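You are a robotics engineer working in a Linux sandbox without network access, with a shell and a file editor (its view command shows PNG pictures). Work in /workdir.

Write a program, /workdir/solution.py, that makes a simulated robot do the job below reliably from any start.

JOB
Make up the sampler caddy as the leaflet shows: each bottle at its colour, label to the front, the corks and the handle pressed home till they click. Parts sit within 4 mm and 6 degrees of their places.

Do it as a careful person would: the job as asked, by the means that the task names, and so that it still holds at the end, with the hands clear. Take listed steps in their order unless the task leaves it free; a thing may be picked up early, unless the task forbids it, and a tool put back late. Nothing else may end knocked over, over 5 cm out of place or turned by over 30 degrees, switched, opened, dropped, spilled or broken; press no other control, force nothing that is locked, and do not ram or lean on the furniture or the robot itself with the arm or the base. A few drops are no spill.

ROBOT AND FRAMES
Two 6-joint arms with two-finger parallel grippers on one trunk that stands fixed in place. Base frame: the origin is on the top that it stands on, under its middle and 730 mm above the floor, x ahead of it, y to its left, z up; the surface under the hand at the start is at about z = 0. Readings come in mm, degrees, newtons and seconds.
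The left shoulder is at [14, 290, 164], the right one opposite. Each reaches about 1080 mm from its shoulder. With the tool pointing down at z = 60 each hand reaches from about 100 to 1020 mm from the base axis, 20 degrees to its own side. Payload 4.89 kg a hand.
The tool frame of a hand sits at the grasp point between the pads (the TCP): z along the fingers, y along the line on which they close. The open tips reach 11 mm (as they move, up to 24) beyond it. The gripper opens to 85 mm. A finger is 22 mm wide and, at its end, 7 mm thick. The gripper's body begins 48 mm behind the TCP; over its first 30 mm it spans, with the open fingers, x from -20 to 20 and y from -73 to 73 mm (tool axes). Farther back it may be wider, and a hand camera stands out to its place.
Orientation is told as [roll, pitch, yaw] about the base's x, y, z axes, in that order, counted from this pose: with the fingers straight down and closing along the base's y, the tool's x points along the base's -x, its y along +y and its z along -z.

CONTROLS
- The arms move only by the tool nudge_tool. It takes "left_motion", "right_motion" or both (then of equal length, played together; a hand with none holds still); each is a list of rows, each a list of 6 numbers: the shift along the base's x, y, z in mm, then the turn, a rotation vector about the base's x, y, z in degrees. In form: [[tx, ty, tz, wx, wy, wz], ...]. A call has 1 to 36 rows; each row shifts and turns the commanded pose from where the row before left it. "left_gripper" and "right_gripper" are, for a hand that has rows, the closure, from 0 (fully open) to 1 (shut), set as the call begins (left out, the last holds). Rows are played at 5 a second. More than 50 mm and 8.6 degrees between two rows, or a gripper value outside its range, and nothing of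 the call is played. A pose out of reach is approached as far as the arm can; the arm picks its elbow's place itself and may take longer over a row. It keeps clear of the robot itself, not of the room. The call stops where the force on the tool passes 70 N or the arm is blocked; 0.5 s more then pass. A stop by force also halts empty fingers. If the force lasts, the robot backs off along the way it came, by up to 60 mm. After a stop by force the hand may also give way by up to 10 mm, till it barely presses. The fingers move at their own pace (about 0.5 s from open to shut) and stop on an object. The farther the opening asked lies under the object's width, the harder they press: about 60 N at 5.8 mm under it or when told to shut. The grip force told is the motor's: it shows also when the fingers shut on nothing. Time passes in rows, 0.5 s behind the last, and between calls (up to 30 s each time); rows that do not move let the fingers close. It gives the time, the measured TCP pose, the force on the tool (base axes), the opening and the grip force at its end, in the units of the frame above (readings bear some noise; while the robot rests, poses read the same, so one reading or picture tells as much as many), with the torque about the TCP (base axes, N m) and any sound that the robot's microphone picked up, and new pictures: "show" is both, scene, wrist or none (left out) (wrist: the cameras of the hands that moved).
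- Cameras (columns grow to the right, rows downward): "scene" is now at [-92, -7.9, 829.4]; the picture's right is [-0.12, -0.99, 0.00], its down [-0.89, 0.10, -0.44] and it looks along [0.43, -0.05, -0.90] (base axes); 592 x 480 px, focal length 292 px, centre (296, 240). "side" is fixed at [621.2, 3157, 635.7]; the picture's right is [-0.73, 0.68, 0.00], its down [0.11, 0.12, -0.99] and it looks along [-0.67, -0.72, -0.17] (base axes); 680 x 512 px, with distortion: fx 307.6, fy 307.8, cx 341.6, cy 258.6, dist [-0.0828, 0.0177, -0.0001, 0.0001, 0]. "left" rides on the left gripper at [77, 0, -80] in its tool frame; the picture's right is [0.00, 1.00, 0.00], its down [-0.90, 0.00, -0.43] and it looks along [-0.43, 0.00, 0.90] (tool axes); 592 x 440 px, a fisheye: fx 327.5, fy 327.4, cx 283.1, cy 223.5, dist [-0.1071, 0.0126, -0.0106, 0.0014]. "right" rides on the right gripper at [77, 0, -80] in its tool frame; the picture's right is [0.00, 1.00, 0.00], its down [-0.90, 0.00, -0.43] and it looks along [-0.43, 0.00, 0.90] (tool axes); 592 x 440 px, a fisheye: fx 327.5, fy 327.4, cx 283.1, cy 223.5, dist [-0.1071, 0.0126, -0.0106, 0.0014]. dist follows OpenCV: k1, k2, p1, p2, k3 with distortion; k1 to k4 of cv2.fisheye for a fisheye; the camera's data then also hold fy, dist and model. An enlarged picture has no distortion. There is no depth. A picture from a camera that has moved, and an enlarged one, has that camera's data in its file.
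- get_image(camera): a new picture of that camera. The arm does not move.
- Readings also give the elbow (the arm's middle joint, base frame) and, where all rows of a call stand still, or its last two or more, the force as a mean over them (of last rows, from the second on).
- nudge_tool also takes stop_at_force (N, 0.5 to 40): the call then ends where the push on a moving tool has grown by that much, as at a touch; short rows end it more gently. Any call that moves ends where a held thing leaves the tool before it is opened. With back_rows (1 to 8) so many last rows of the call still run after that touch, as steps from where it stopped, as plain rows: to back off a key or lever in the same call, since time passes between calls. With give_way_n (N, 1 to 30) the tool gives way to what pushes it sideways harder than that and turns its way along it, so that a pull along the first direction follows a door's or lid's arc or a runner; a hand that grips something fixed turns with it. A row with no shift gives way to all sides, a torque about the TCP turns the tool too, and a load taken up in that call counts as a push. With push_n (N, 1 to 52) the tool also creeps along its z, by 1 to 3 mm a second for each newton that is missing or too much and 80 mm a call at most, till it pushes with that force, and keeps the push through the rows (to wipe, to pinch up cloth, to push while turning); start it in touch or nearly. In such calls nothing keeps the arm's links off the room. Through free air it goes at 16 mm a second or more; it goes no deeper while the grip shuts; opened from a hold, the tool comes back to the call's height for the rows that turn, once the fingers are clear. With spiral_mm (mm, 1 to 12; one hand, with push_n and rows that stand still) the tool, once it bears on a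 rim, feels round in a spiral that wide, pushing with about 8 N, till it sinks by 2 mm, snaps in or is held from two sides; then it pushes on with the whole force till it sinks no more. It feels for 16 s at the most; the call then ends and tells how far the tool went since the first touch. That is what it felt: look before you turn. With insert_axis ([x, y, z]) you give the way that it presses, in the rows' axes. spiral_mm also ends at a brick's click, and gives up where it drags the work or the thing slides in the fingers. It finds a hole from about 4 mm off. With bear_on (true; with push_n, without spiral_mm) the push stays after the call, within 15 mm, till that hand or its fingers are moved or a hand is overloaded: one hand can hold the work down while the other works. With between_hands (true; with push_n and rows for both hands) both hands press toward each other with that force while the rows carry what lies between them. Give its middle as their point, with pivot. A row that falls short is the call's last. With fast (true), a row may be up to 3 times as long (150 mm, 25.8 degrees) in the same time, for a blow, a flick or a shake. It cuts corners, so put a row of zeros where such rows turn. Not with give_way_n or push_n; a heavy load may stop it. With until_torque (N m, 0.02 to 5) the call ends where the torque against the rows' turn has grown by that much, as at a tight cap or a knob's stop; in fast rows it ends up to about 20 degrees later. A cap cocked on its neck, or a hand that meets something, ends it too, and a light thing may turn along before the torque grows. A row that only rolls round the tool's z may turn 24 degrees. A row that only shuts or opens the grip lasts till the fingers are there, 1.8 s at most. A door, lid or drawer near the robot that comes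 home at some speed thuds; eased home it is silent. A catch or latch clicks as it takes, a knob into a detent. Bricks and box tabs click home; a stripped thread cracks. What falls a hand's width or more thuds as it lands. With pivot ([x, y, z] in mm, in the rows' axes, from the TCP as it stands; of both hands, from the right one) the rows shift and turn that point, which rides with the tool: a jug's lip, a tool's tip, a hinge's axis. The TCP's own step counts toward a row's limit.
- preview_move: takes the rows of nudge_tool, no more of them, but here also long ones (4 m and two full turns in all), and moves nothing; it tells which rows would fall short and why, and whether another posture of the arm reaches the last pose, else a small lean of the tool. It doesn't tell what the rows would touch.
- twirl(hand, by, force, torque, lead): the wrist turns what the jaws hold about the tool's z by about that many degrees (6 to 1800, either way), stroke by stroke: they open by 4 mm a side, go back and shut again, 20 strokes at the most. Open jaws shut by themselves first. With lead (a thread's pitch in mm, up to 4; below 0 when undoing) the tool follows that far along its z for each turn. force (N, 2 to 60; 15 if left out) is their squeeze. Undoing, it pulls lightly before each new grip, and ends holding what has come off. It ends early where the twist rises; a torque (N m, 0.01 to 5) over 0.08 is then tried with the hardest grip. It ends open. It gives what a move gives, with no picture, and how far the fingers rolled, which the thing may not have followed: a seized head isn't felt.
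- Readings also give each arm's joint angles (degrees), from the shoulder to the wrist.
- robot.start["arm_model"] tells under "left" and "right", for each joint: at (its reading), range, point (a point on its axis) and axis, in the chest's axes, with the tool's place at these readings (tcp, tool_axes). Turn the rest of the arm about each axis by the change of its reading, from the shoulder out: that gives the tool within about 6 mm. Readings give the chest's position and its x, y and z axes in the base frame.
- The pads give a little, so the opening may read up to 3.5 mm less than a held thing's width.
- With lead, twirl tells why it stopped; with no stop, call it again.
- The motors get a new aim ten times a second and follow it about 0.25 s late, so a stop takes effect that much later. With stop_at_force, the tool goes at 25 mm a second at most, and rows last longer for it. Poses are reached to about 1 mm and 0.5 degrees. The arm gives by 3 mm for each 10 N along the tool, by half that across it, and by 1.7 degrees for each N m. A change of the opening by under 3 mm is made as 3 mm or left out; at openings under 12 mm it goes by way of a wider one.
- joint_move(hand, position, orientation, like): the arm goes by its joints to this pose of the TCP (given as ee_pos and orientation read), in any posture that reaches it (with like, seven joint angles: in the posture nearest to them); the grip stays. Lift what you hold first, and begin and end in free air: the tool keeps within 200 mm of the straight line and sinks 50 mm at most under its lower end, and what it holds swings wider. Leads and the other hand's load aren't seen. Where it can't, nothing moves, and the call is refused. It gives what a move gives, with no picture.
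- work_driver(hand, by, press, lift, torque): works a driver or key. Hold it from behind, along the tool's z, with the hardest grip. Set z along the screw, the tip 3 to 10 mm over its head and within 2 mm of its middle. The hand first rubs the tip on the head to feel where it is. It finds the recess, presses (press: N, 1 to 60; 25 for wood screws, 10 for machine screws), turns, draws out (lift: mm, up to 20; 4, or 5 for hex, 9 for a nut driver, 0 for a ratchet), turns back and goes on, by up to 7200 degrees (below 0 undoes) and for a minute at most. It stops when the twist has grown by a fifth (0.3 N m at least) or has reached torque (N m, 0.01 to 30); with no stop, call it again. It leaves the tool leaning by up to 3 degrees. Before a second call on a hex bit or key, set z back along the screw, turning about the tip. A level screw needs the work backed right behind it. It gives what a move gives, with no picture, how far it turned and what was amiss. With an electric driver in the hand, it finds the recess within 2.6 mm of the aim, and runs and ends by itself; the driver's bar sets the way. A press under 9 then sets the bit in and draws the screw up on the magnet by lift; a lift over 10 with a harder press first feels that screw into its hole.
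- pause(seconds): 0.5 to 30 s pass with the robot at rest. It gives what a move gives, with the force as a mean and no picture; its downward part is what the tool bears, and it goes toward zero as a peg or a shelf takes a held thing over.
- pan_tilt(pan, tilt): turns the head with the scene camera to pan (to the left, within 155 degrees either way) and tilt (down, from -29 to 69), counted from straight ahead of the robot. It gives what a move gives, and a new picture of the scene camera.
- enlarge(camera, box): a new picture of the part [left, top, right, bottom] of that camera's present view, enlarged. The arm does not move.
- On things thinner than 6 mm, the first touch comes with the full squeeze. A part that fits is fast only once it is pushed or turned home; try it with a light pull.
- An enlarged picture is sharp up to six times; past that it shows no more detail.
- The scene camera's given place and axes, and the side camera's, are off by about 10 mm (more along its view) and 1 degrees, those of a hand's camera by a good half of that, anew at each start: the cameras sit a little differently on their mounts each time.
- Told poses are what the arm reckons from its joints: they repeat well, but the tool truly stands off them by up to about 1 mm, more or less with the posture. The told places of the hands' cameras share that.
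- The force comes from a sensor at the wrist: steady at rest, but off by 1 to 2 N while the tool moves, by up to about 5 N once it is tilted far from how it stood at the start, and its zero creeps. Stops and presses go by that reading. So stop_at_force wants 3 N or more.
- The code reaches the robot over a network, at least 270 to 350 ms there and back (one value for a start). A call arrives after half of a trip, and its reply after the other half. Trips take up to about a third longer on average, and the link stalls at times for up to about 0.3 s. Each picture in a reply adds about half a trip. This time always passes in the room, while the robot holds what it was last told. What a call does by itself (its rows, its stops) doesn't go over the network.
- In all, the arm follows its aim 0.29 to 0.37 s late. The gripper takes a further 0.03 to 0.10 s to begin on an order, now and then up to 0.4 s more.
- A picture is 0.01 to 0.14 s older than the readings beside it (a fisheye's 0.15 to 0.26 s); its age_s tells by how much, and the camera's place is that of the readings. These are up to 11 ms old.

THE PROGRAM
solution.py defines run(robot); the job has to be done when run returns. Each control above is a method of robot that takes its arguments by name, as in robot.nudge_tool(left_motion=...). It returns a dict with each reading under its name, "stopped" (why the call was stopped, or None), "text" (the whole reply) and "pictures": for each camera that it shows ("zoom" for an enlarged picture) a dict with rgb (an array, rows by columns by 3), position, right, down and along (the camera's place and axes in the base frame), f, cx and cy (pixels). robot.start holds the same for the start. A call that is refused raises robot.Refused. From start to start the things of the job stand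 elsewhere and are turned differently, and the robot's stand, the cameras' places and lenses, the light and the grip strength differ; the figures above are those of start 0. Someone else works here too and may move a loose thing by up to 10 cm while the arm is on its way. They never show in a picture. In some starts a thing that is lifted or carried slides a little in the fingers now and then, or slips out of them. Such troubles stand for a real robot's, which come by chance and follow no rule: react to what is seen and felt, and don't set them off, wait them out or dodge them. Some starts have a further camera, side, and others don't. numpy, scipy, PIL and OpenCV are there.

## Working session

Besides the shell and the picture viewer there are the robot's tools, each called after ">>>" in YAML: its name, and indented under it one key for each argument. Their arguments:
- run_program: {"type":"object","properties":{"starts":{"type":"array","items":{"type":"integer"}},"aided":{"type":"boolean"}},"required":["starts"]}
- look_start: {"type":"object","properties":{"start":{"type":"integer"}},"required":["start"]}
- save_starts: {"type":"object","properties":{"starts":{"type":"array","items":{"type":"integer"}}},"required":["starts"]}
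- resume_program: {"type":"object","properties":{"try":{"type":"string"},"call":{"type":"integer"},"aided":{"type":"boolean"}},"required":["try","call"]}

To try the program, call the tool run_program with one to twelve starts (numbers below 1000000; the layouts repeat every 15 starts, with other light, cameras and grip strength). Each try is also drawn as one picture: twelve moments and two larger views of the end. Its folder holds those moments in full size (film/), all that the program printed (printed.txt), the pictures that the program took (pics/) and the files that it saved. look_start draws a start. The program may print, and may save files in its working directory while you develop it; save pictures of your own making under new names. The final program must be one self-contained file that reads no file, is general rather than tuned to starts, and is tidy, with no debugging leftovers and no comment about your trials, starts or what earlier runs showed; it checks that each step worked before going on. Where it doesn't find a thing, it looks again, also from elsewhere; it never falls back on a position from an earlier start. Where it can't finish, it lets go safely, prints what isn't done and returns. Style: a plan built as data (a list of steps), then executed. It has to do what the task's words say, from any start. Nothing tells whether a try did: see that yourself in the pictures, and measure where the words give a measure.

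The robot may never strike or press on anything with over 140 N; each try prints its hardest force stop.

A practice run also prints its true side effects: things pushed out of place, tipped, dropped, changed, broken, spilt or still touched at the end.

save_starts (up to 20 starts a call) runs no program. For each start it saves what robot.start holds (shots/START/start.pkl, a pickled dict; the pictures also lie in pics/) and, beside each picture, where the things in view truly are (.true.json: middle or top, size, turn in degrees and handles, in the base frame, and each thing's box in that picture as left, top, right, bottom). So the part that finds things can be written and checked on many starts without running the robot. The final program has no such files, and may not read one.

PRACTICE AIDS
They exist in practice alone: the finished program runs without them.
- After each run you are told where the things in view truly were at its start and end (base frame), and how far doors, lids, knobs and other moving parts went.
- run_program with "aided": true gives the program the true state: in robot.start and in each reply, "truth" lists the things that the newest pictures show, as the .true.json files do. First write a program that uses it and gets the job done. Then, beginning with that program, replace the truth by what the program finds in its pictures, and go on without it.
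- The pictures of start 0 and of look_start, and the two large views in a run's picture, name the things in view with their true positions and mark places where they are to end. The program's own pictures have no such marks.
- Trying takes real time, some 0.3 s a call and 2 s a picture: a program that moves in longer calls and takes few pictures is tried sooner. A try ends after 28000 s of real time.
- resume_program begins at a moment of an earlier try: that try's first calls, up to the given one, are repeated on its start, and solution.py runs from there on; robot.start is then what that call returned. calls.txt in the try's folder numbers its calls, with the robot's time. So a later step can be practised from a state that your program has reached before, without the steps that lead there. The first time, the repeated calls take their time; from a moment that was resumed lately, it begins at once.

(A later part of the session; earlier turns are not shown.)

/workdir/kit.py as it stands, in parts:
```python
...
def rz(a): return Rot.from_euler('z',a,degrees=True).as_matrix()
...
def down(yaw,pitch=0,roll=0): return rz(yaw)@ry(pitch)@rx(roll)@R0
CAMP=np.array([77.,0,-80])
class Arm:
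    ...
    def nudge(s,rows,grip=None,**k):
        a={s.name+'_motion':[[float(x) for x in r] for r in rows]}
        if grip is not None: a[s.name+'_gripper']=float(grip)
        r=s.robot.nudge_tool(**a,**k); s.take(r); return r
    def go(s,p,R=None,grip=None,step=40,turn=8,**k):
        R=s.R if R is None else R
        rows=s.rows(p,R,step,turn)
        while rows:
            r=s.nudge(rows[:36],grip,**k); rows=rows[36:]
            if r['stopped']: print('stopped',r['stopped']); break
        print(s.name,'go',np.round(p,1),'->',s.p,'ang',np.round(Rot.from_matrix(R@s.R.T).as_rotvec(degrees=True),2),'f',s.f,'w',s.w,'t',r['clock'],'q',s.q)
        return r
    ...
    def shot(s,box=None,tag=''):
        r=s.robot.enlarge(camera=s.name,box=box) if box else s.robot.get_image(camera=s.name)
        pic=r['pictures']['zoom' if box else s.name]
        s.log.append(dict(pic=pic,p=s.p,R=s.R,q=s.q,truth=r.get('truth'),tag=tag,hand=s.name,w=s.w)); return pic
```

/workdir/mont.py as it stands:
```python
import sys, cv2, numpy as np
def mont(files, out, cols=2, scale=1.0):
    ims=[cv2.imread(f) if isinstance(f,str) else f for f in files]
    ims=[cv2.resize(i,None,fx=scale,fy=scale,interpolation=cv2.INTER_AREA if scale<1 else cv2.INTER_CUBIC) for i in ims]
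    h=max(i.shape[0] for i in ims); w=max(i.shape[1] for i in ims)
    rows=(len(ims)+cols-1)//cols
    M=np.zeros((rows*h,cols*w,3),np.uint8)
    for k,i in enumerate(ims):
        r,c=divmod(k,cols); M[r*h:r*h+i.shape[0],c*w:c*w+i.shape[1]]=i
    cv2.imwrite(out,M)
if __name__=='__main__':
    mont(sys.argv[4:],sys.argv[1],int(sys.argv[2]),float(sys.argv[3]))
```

View /workdir/tmp/a.png

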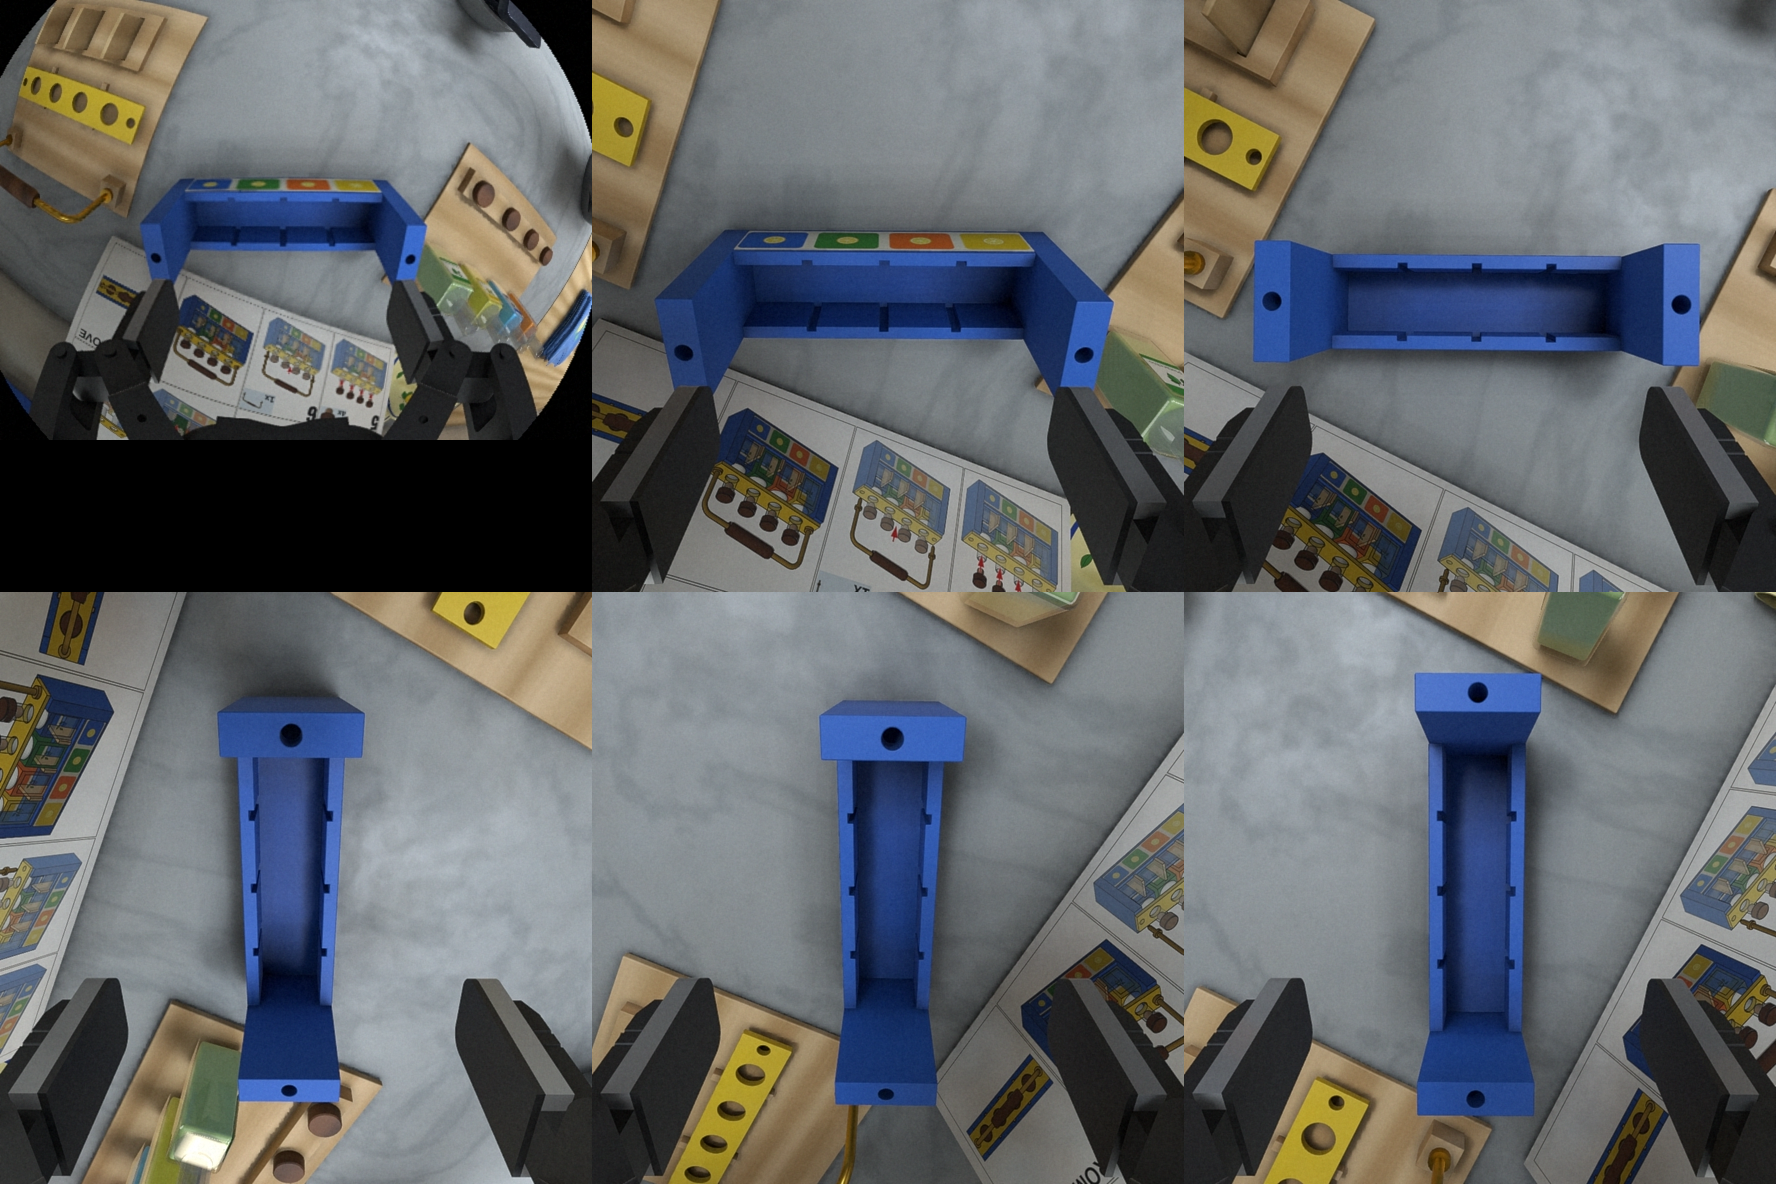

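View /workdir/tmp/b.png

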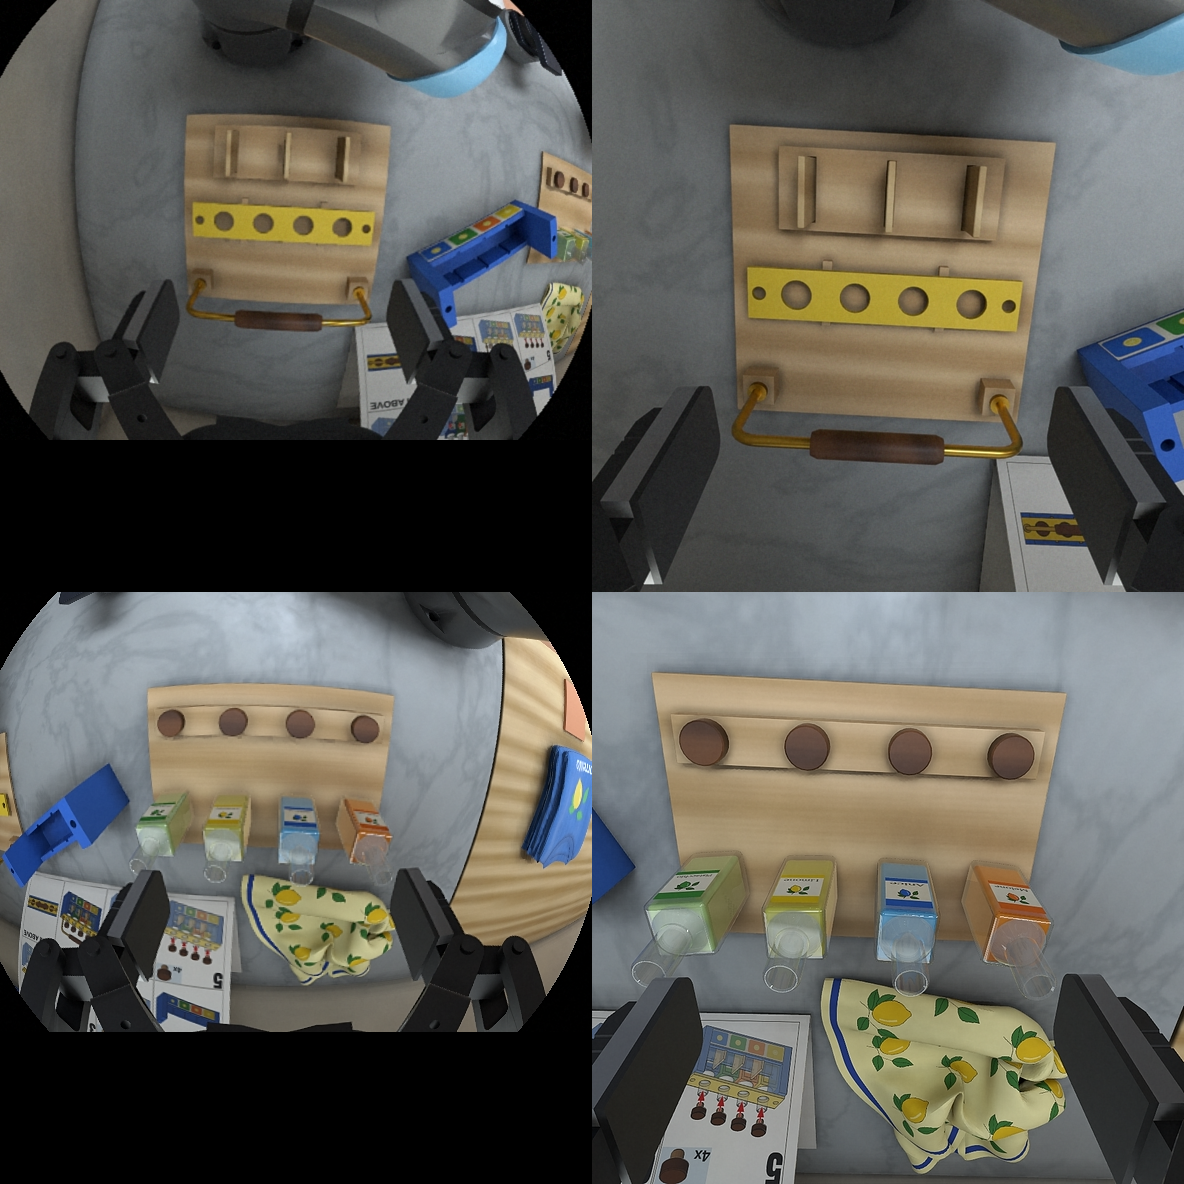

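```bash
cd /workdir
cat >> kit.py <<'EOF'
def fish(pic,X):
    Rc=np.array([pic['right'],pic['down'],pic['along']]); x=(np.atleast_2d(X)-pic['position'])@Rc.T
    r=np.hypot(x[:,0],x[:,1])+1e-9; th=np.arctan2(r,x[:,2]); k=[-0.1071, 0.0126, -0.0106, 0.0014]
    d=th*(1+k[0]*th**2+k[1]*th**4+k[2]*th**6+k[3]*th**8)
    return np.c_[283.1+327.5*d*x[:,0]/r,223.5+327.5*d*x[:,1]/r]
def smooth(s,p,R=None,grip=None,step=40,turn=8,rest=1,**k):
    R=s.R if R is None else R
    d=np.asarray(p,float)-s.p; w=Rot.from_matrix(R@s.R.T).as_rotvec(degrees=True)
    n=int(max(1,np.ceil(np.linalg.norm(d)/step),np.ceil(np.linalg.norm(w)/turn)))
    v=np.r_[.3,.7,np.ones(max(n-1,0)),.7,.3,.08] if n>1 else np.array([.4,.45,.15]); v/=v.sum()
    rows=[list(np.r_[d,w]*a) for a in v]+[[0]*6]*rest
    while rows:
        r=s.nudge(rows[:36],grip,**k); rows=rows[36:]
        if r['stopped']: print('stopped',r['stopped']); break
    print(s.name,'go',np.round(p,1),'err',np.round(s.p-p,1),'ang',np.round(Rot.from_matrix(R@s.R.T).as_rotvec(degrees=True),2),'f',s.f,'w',s.w,'t',r['clock'])
    return r
Arm.go=smooth
def zoom(s,target,radius,tag=''):
    Rc=s.R@np.array([[0,1,0],[-.903,0,-.43],[-.43,0,.903]]).T
    pic=dict(position=s.p+s.R@CAMP,right=Rc[:,0],down=Rc[:,1],along=Rc[:,2])
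    u=fish(pic,target)[0]; h=327*np.arctan(radius/np.linalg.norm(np.array(target)-pic['position']))
    box=[max(0,u[0]-h),max(0,u[1]-h),min(591,u[0]+h),min(439,u[1]+h)]
    return s.shot([int(b) for b in box],tag)
Arm.zoom=zoom
EOF
cat > solution.py <<'EOF'
import sys; sys.path.insert(0,'/workdir')
from kit import *
def run(robot):
    L=Arm(robot,'left'); R=Arm(robot,'right')
    L.go([420,330,330]); R.go([400,-300,372])
    c=np.array([359,-109,55]); ax=rz(-66)[:,0]
    def view(A,t,d,yaw,pitch,items):
        Rr=down(yaw,pitch); along=Rr@np.array([-.43,0,.903]); p=np.array(t)-along*d-Rr@CAMP
        A.go([A.p[0],A.p[1],max(A.p[2],250)]); A.go([p[0],p[1],max(p[2],250)],Rr); A.go(p,Rr)
        for tt,rad,tag in items: A.zoom(tt,rad,tag)
    for yaw,pitch in ((24,0),(24,25),(114,10),(-66,10),(-130,10)):
        view(R,c,270,yaw,pitch,[(c,125,'caddy'),(c+ax*70,55,'caddy'),(c-ax*70,55,'caddy')])
    R.go([330,-250,300],down(-60))
    for yaw,pitch in ((0,10),(80,0),(-50,0)):
        view(R,[243,-384,40],250,yaw,pitch,[([243,-384,40],100,'div'),([246,-324,37],40,'div'),([326,-388,19],120,'yoke')])
    for yaw,pitch in ((0,-15),(20,20),(60,0)):
        view(R,[408,-392,61],270,yaw,pitch,[([408,-392,61],125,'handle'),([413,-292,40],40,'handle')])
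    R.go([R.p[0],R.p[1],300]); R.go([400,-400,330],down(0))
    for yaw,pitch in ((0,-20),(0,20),(-60,0),(-150,0)):
        view(L,[350,180,90],260,yaw,pitch,[([350,147,80],75,'bottle'),([350,147,120],35,'bottle'),([353,218,80],75,'bottle')])
    L.go([300,200,300],down(-60))
    for yaw,pitch in ((0,-15),(-70,10)):
        view(L,[245,154,25],200,yaw,pitch,[([245,154,25],30,'cork')])
    for yaw,pitch in ((24,0),(24,25),(114,10),(-66,10)):
        view(L,c,270,yaw,pitch,[(c,125,'caddy')])
    pickle.dump(L.log+R.log,open('log.pkl','wb'))
EOF
```

```text
(no output)
```

>>> run_program:
  starts: [0]

```text
start 0: the program ran to its end; ended at 209 s after 117 calls; force stops 0; side effects: none; picture: runs/005_start0/film.png
truly, at the start (base frame, mm): sampler caddy middle [359.0, -109.0, 56.0], turned -66.0 degrees; caddy divider middle [246.0, -324.0, 37.0], turned -93.0 degrees; caddy divider middle [243.0, -384.0, 37.0], turned -93.0 degrees; caddy divider middle [240.0, -444.0, 37.0], turned -93.0 degrees; lemon sampler bottle middle [350.0, 147.0, 76.0], turned -91.0 degrees; melon sampler bottle middle [357.0, 289.0, 76.0], turned -99.0 degrees; pistachio sampler bottle middle [346.0, 75.0, 76.0], turned -87.0 degrees; aniseed sampler bottle middle [353.0, 218.0, 76.0], turned -95.0 degrees; neck yoke middle [326.0, -388.0, 19.0], turned -93.0 degrees; wood topped cork middle [245.0, 154.0, 23.0], turned -93.0 degrees; wood topped cork middle [252.0, 289.0, 23.0], turned -93.0 degrees; wood topped cork middle [241.0, 86.0, 23.0], turned -93.0 degrees; wood topped cork middle [248.0, 222.0, 23.0], turned -93.0 degrees; caddy handle middle [408.0, -392.0, 61.0], turned -93.0 degrees; sampler leaflet middle [581.0, -79.0, 133.0], turned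 -92.0 degrees; lemon print tea towel middle [573.0, 284.0, 18.0], its own corners [[666.0, 299.0, 1.0], [541.0, 397.0, 1.0], [508.0, 147.0, 1.0], [712.0, 265.0, 1.0]], 31% lying open
truly, at the end (base frame, mm): sampler caddy middle [359.0, -109.0, 56.0], turned -66.0 degrees; caddy divider middle [246.0, -324.0, 37.0], turned -93.0 degrees; caddy divider middle [243.0, -384.0, 37.0], turned -93.0 degrees; caddy divider middle [240.0, -444.0, 37.0], turned -93.0 degrees; lemon sampler bottle middle [350.0, 147.0, 76.0], turned -91.0 degrees; melon sampler bottle middle [357.0, 289.0, 76.0], turned -99.0 degrees; pistachio sampler bottle middle [346.0, 75.0, 76.0], turned -87.0 degrees; aniseed sampler bottle middle [353.0, 218.0, 76.0], turned -95.0 degrees; neck yoke middle [326.0, -388.0, 19.0], turned -93.0 degrees; wood topped cork middle [245.0, 154.0, 23.0], turned -93.0 degrees; wood topped cork middle [252.0, 289.0, 23.0], turned -93.0 degrees; wood topped cork middle [241.0, 86.0, 23.0], turned -93.0 degrees; wood topped cork middle [248.0, 222.0, 23.0], turned -93.0 degrees; caddy handle middle [408.0, -392.0, 61.0], turned -93.0 degrees; sampler leaflet middle [581.0, -79.0, 133.0], turned -92.0 degrees; yoke board middle [318.0, -388.0, 14.0], turned -93.0 degrees
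 210.1 250. ] err [ 0.5 -0.8  0.1] ang [-0.1   0.17 -0.3 ] f [-0.7 -0.3  0.1] w 85.0 t 141.5
left go [332.6 210.1 244.8] err [-0.6  0.5  0. ] ang [0.4  0.11 0.2 ] f [-0.8  0.2  0.7] w 85.0 t 143.3
left go [332.  210.6 250. ] err [0.3 0.3 0.2] ang [0. 0. 0.] f [-0.7  0.1 -0.3] w 85.0 t 146.7
left go [380.1 197.4 250. ] err [ 0.7 -0.1  0. ] ang [0.02 0.36 0.  ] f [-1.2 -0.3  0.1] w 85.0 t 151.0
left go [380.1 197.4 244.8] err [-0.1  0.   0. ] ang [-0.04 -0.14  0.  ] f [-0.2  0.   0.4] w 85.0 t 152.8
left go [300 200 300] err [-0.2  0.3  0.3] ang [0.09 0.05 0.2 ] f [-0.6  0.6 -0.3] w 85.0 t 158.9
left go [299.8 200.3 300.3] err [ 0.  -0.1  0. ] ang [0. 0. 0.] f [-0.6  0.6 -0.2] w 85.0 t 160.7
left go [210.3 154.  250. ] err [-0.2  0.   0.2] ang [ 0.19  0.   -0.05] f [-0.8  0.6  1.2] w 85.0 t 164.2
left go [210.3 154.  119.8] err [ 0.  -0.6 -0.5] ang [ 0.  -0.2 -0.1] f [-1.8  1.4  0.8] w 85.0 t 167.1
left go [210.3 153.4 250. ] err [0.  0.5 0. ] ang [0. 0. 0.] f [-1.2  1.2 -0.7] w 85.0 t 170.4
left go [247.9 145.9 250. ] err [-0.1  0.1 -0.1] ang [-0.09 -0.03  0.1 ] f [-1.2  0.2 -0.4] w 85.0 t 174.5
left go [247.9 145.9 125.6] err [-0.2 -0.2 -0.1] ang [0.25 0.19 0.12] f [-0.3  0.3  0.8] w 85.0 t 177.3
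left go [247.7 145.7 250. ] err [0.3 0.3 0.4] ang [0. 0. 0.] f [-0.2  1.1 -0.7] w 85.0 t 180.6
left go [ 323.3 -124.9  250. ] err [0.3 0.4 0.3] ang [ 0.08 -0.18 -0.4 ] f [-0.4  0.4  0.8] w 85.0 t 184.9
left go [ 323.3 -124.9  218.8] err [ 0.2 -0.7  0.3] ang [ 0.17 -0.14  0.1 ] f [-0.9 -0.4  0.6] w 85.0 t 186.7
left go [ 323.5 -125.6  250. ] err [ 0.1  0.2 -0.6] ang [0. 0. 0.] f [-0.4  0.4  0.2] w 85.0 t 189.0
left go [389.9 -95.3 250. ] err [-0.6  0.4  0.4] ang [-0.2   0.46  0.1 ] f [-0.4 -1.1  0.3] w 85.0 t 191.9
left go [389.9 -95.3 220. ] err [ 0.  -1.  -0.2] ang [ 0.2  -0.24  0.16] f [-0.8 -1.1  1.6] w 85.0 t 193.7
left go [389.9 -96.3 250. ] err [-0.1  0.5  0. ] ang [0. 0. 0.] f [-0.3 -0.9 -0.5] w 85.0 t 196.1
left go [ 363.1 -118.2  250. ] err [ 0.6  0.3 -0.2] ang [-0.22  0.01 -0.12] f [-0.6 -0.2 -0.1] w 85.0 t 200.5
left go [ 363.1 -118.2  223.1] err [-0.3  0.1  0.3] ang [ 0.26 -0.1  -0.06] f [-1.5  0.4  0.2] w 85.0 t 202.3
left go [ 362.8 -118.1  250. ] err [-0.1  0.2  0.2] ang [0. 0. 0.] f [-0.6  0.3  0.5] w 85.0 t 204.7
left go [354.9 -99.8 250. ] err [  8.9 -15.5  -0.1] ang [1.0000e-01 4.0000e-01 1.6623e+02] f [-1.2  0.2  0.4] w 85.0 t 206.5
left go [354.9 -99.8 223.1] err [ 11.  -13.9  26.9] ang [  0.81   0.32 165.7 ] f [-1.4 -0.1  0.8] w 85.0 t 207.9
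```

```bash
cd /workdir; D=$(ls -d runs/* | tail -1); ls $D; python3 - <<EOF
import pickle,cv2
from mont import mont
log=pickle.load(open('$D/log.pkl','rb'))
print([(i,l['hand'][0],l['tag']) for i,l in enumerate(log)])
g=lambda tags:[cv2.cvtColor(l['pic']['rgb'],cv2.COLOR_RGB2BGR) for l in log if l['tag'] in tags]
mont(g(['bottle'])[:9],'tmp/a.png',3); mont(g(['handle'])[:4]+g(['cork']),'tmp/b.png',3); mont(g(['div'])[:4]+g(['caddy'])[5:6]+g(['caddy'])[8:9],'tmp/c.png',3)
EOF
```

```text
calls.txt
film
film.png
log.pkl
pics
printed.txt
solution.py
[(0, 'l', 'bottle'), (1, 'l', 'bottle'), (2, 'l', 'bottle'), (3, 'l', 'bottle'), (4, 'l', 'bottle'), (5, 'l', 'bottle'), (6, 'l', 'bottle'), (7, 'l', 'bottle'), (8, 'l', 'bottle'), (9, 'l', 'bottle'), (10, 'l', 'bottle'), (11, 'l', 'bottle'), (12, 'l', 'cork'), (13, 'l', 'cork'), (14, 'l', 'caddy'), (15, 'l', 'caddy'), (16, 'l', 'caddy'), (17, 'l', 'caddy'), (18, 'r', 'caddy'), (19, 'r', 'caddy'), (20, 'r', 'caddy'), (21, 'r', 'caddy'), (22, 'r', 'caddy'), (23, 'r', 'caddy'), (24, 'r', 'caddy'), (25, 'r', 'caddy'), (26, 'r', 'caddy'), (27, 'r', 'caddy'), (28, 'r', 'caddy'), (29, 'r', 'caddy'), (30, 'r', 'caddy'), (31, 'r', 'caddy'), (32, 'r', 'caddy'), (33, 'r', 'div'), (34, 'r', 'div'), (35, 'r', 'yoke'), (36, 'r', 'div'), (37, 'r', 'div'), (38, 'r', 'yoke'), (39, 'r', 'div'), (40, 'r', 'div'), (41, 'r', 'yoke'), (42, 'r', 'handle'), (43, 'r', 'handle'), (44, 'r', 'handle'), (45, 'r', 'handle'), (46, 'r', 'handle'), (47, 'r', 'handle')]
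```

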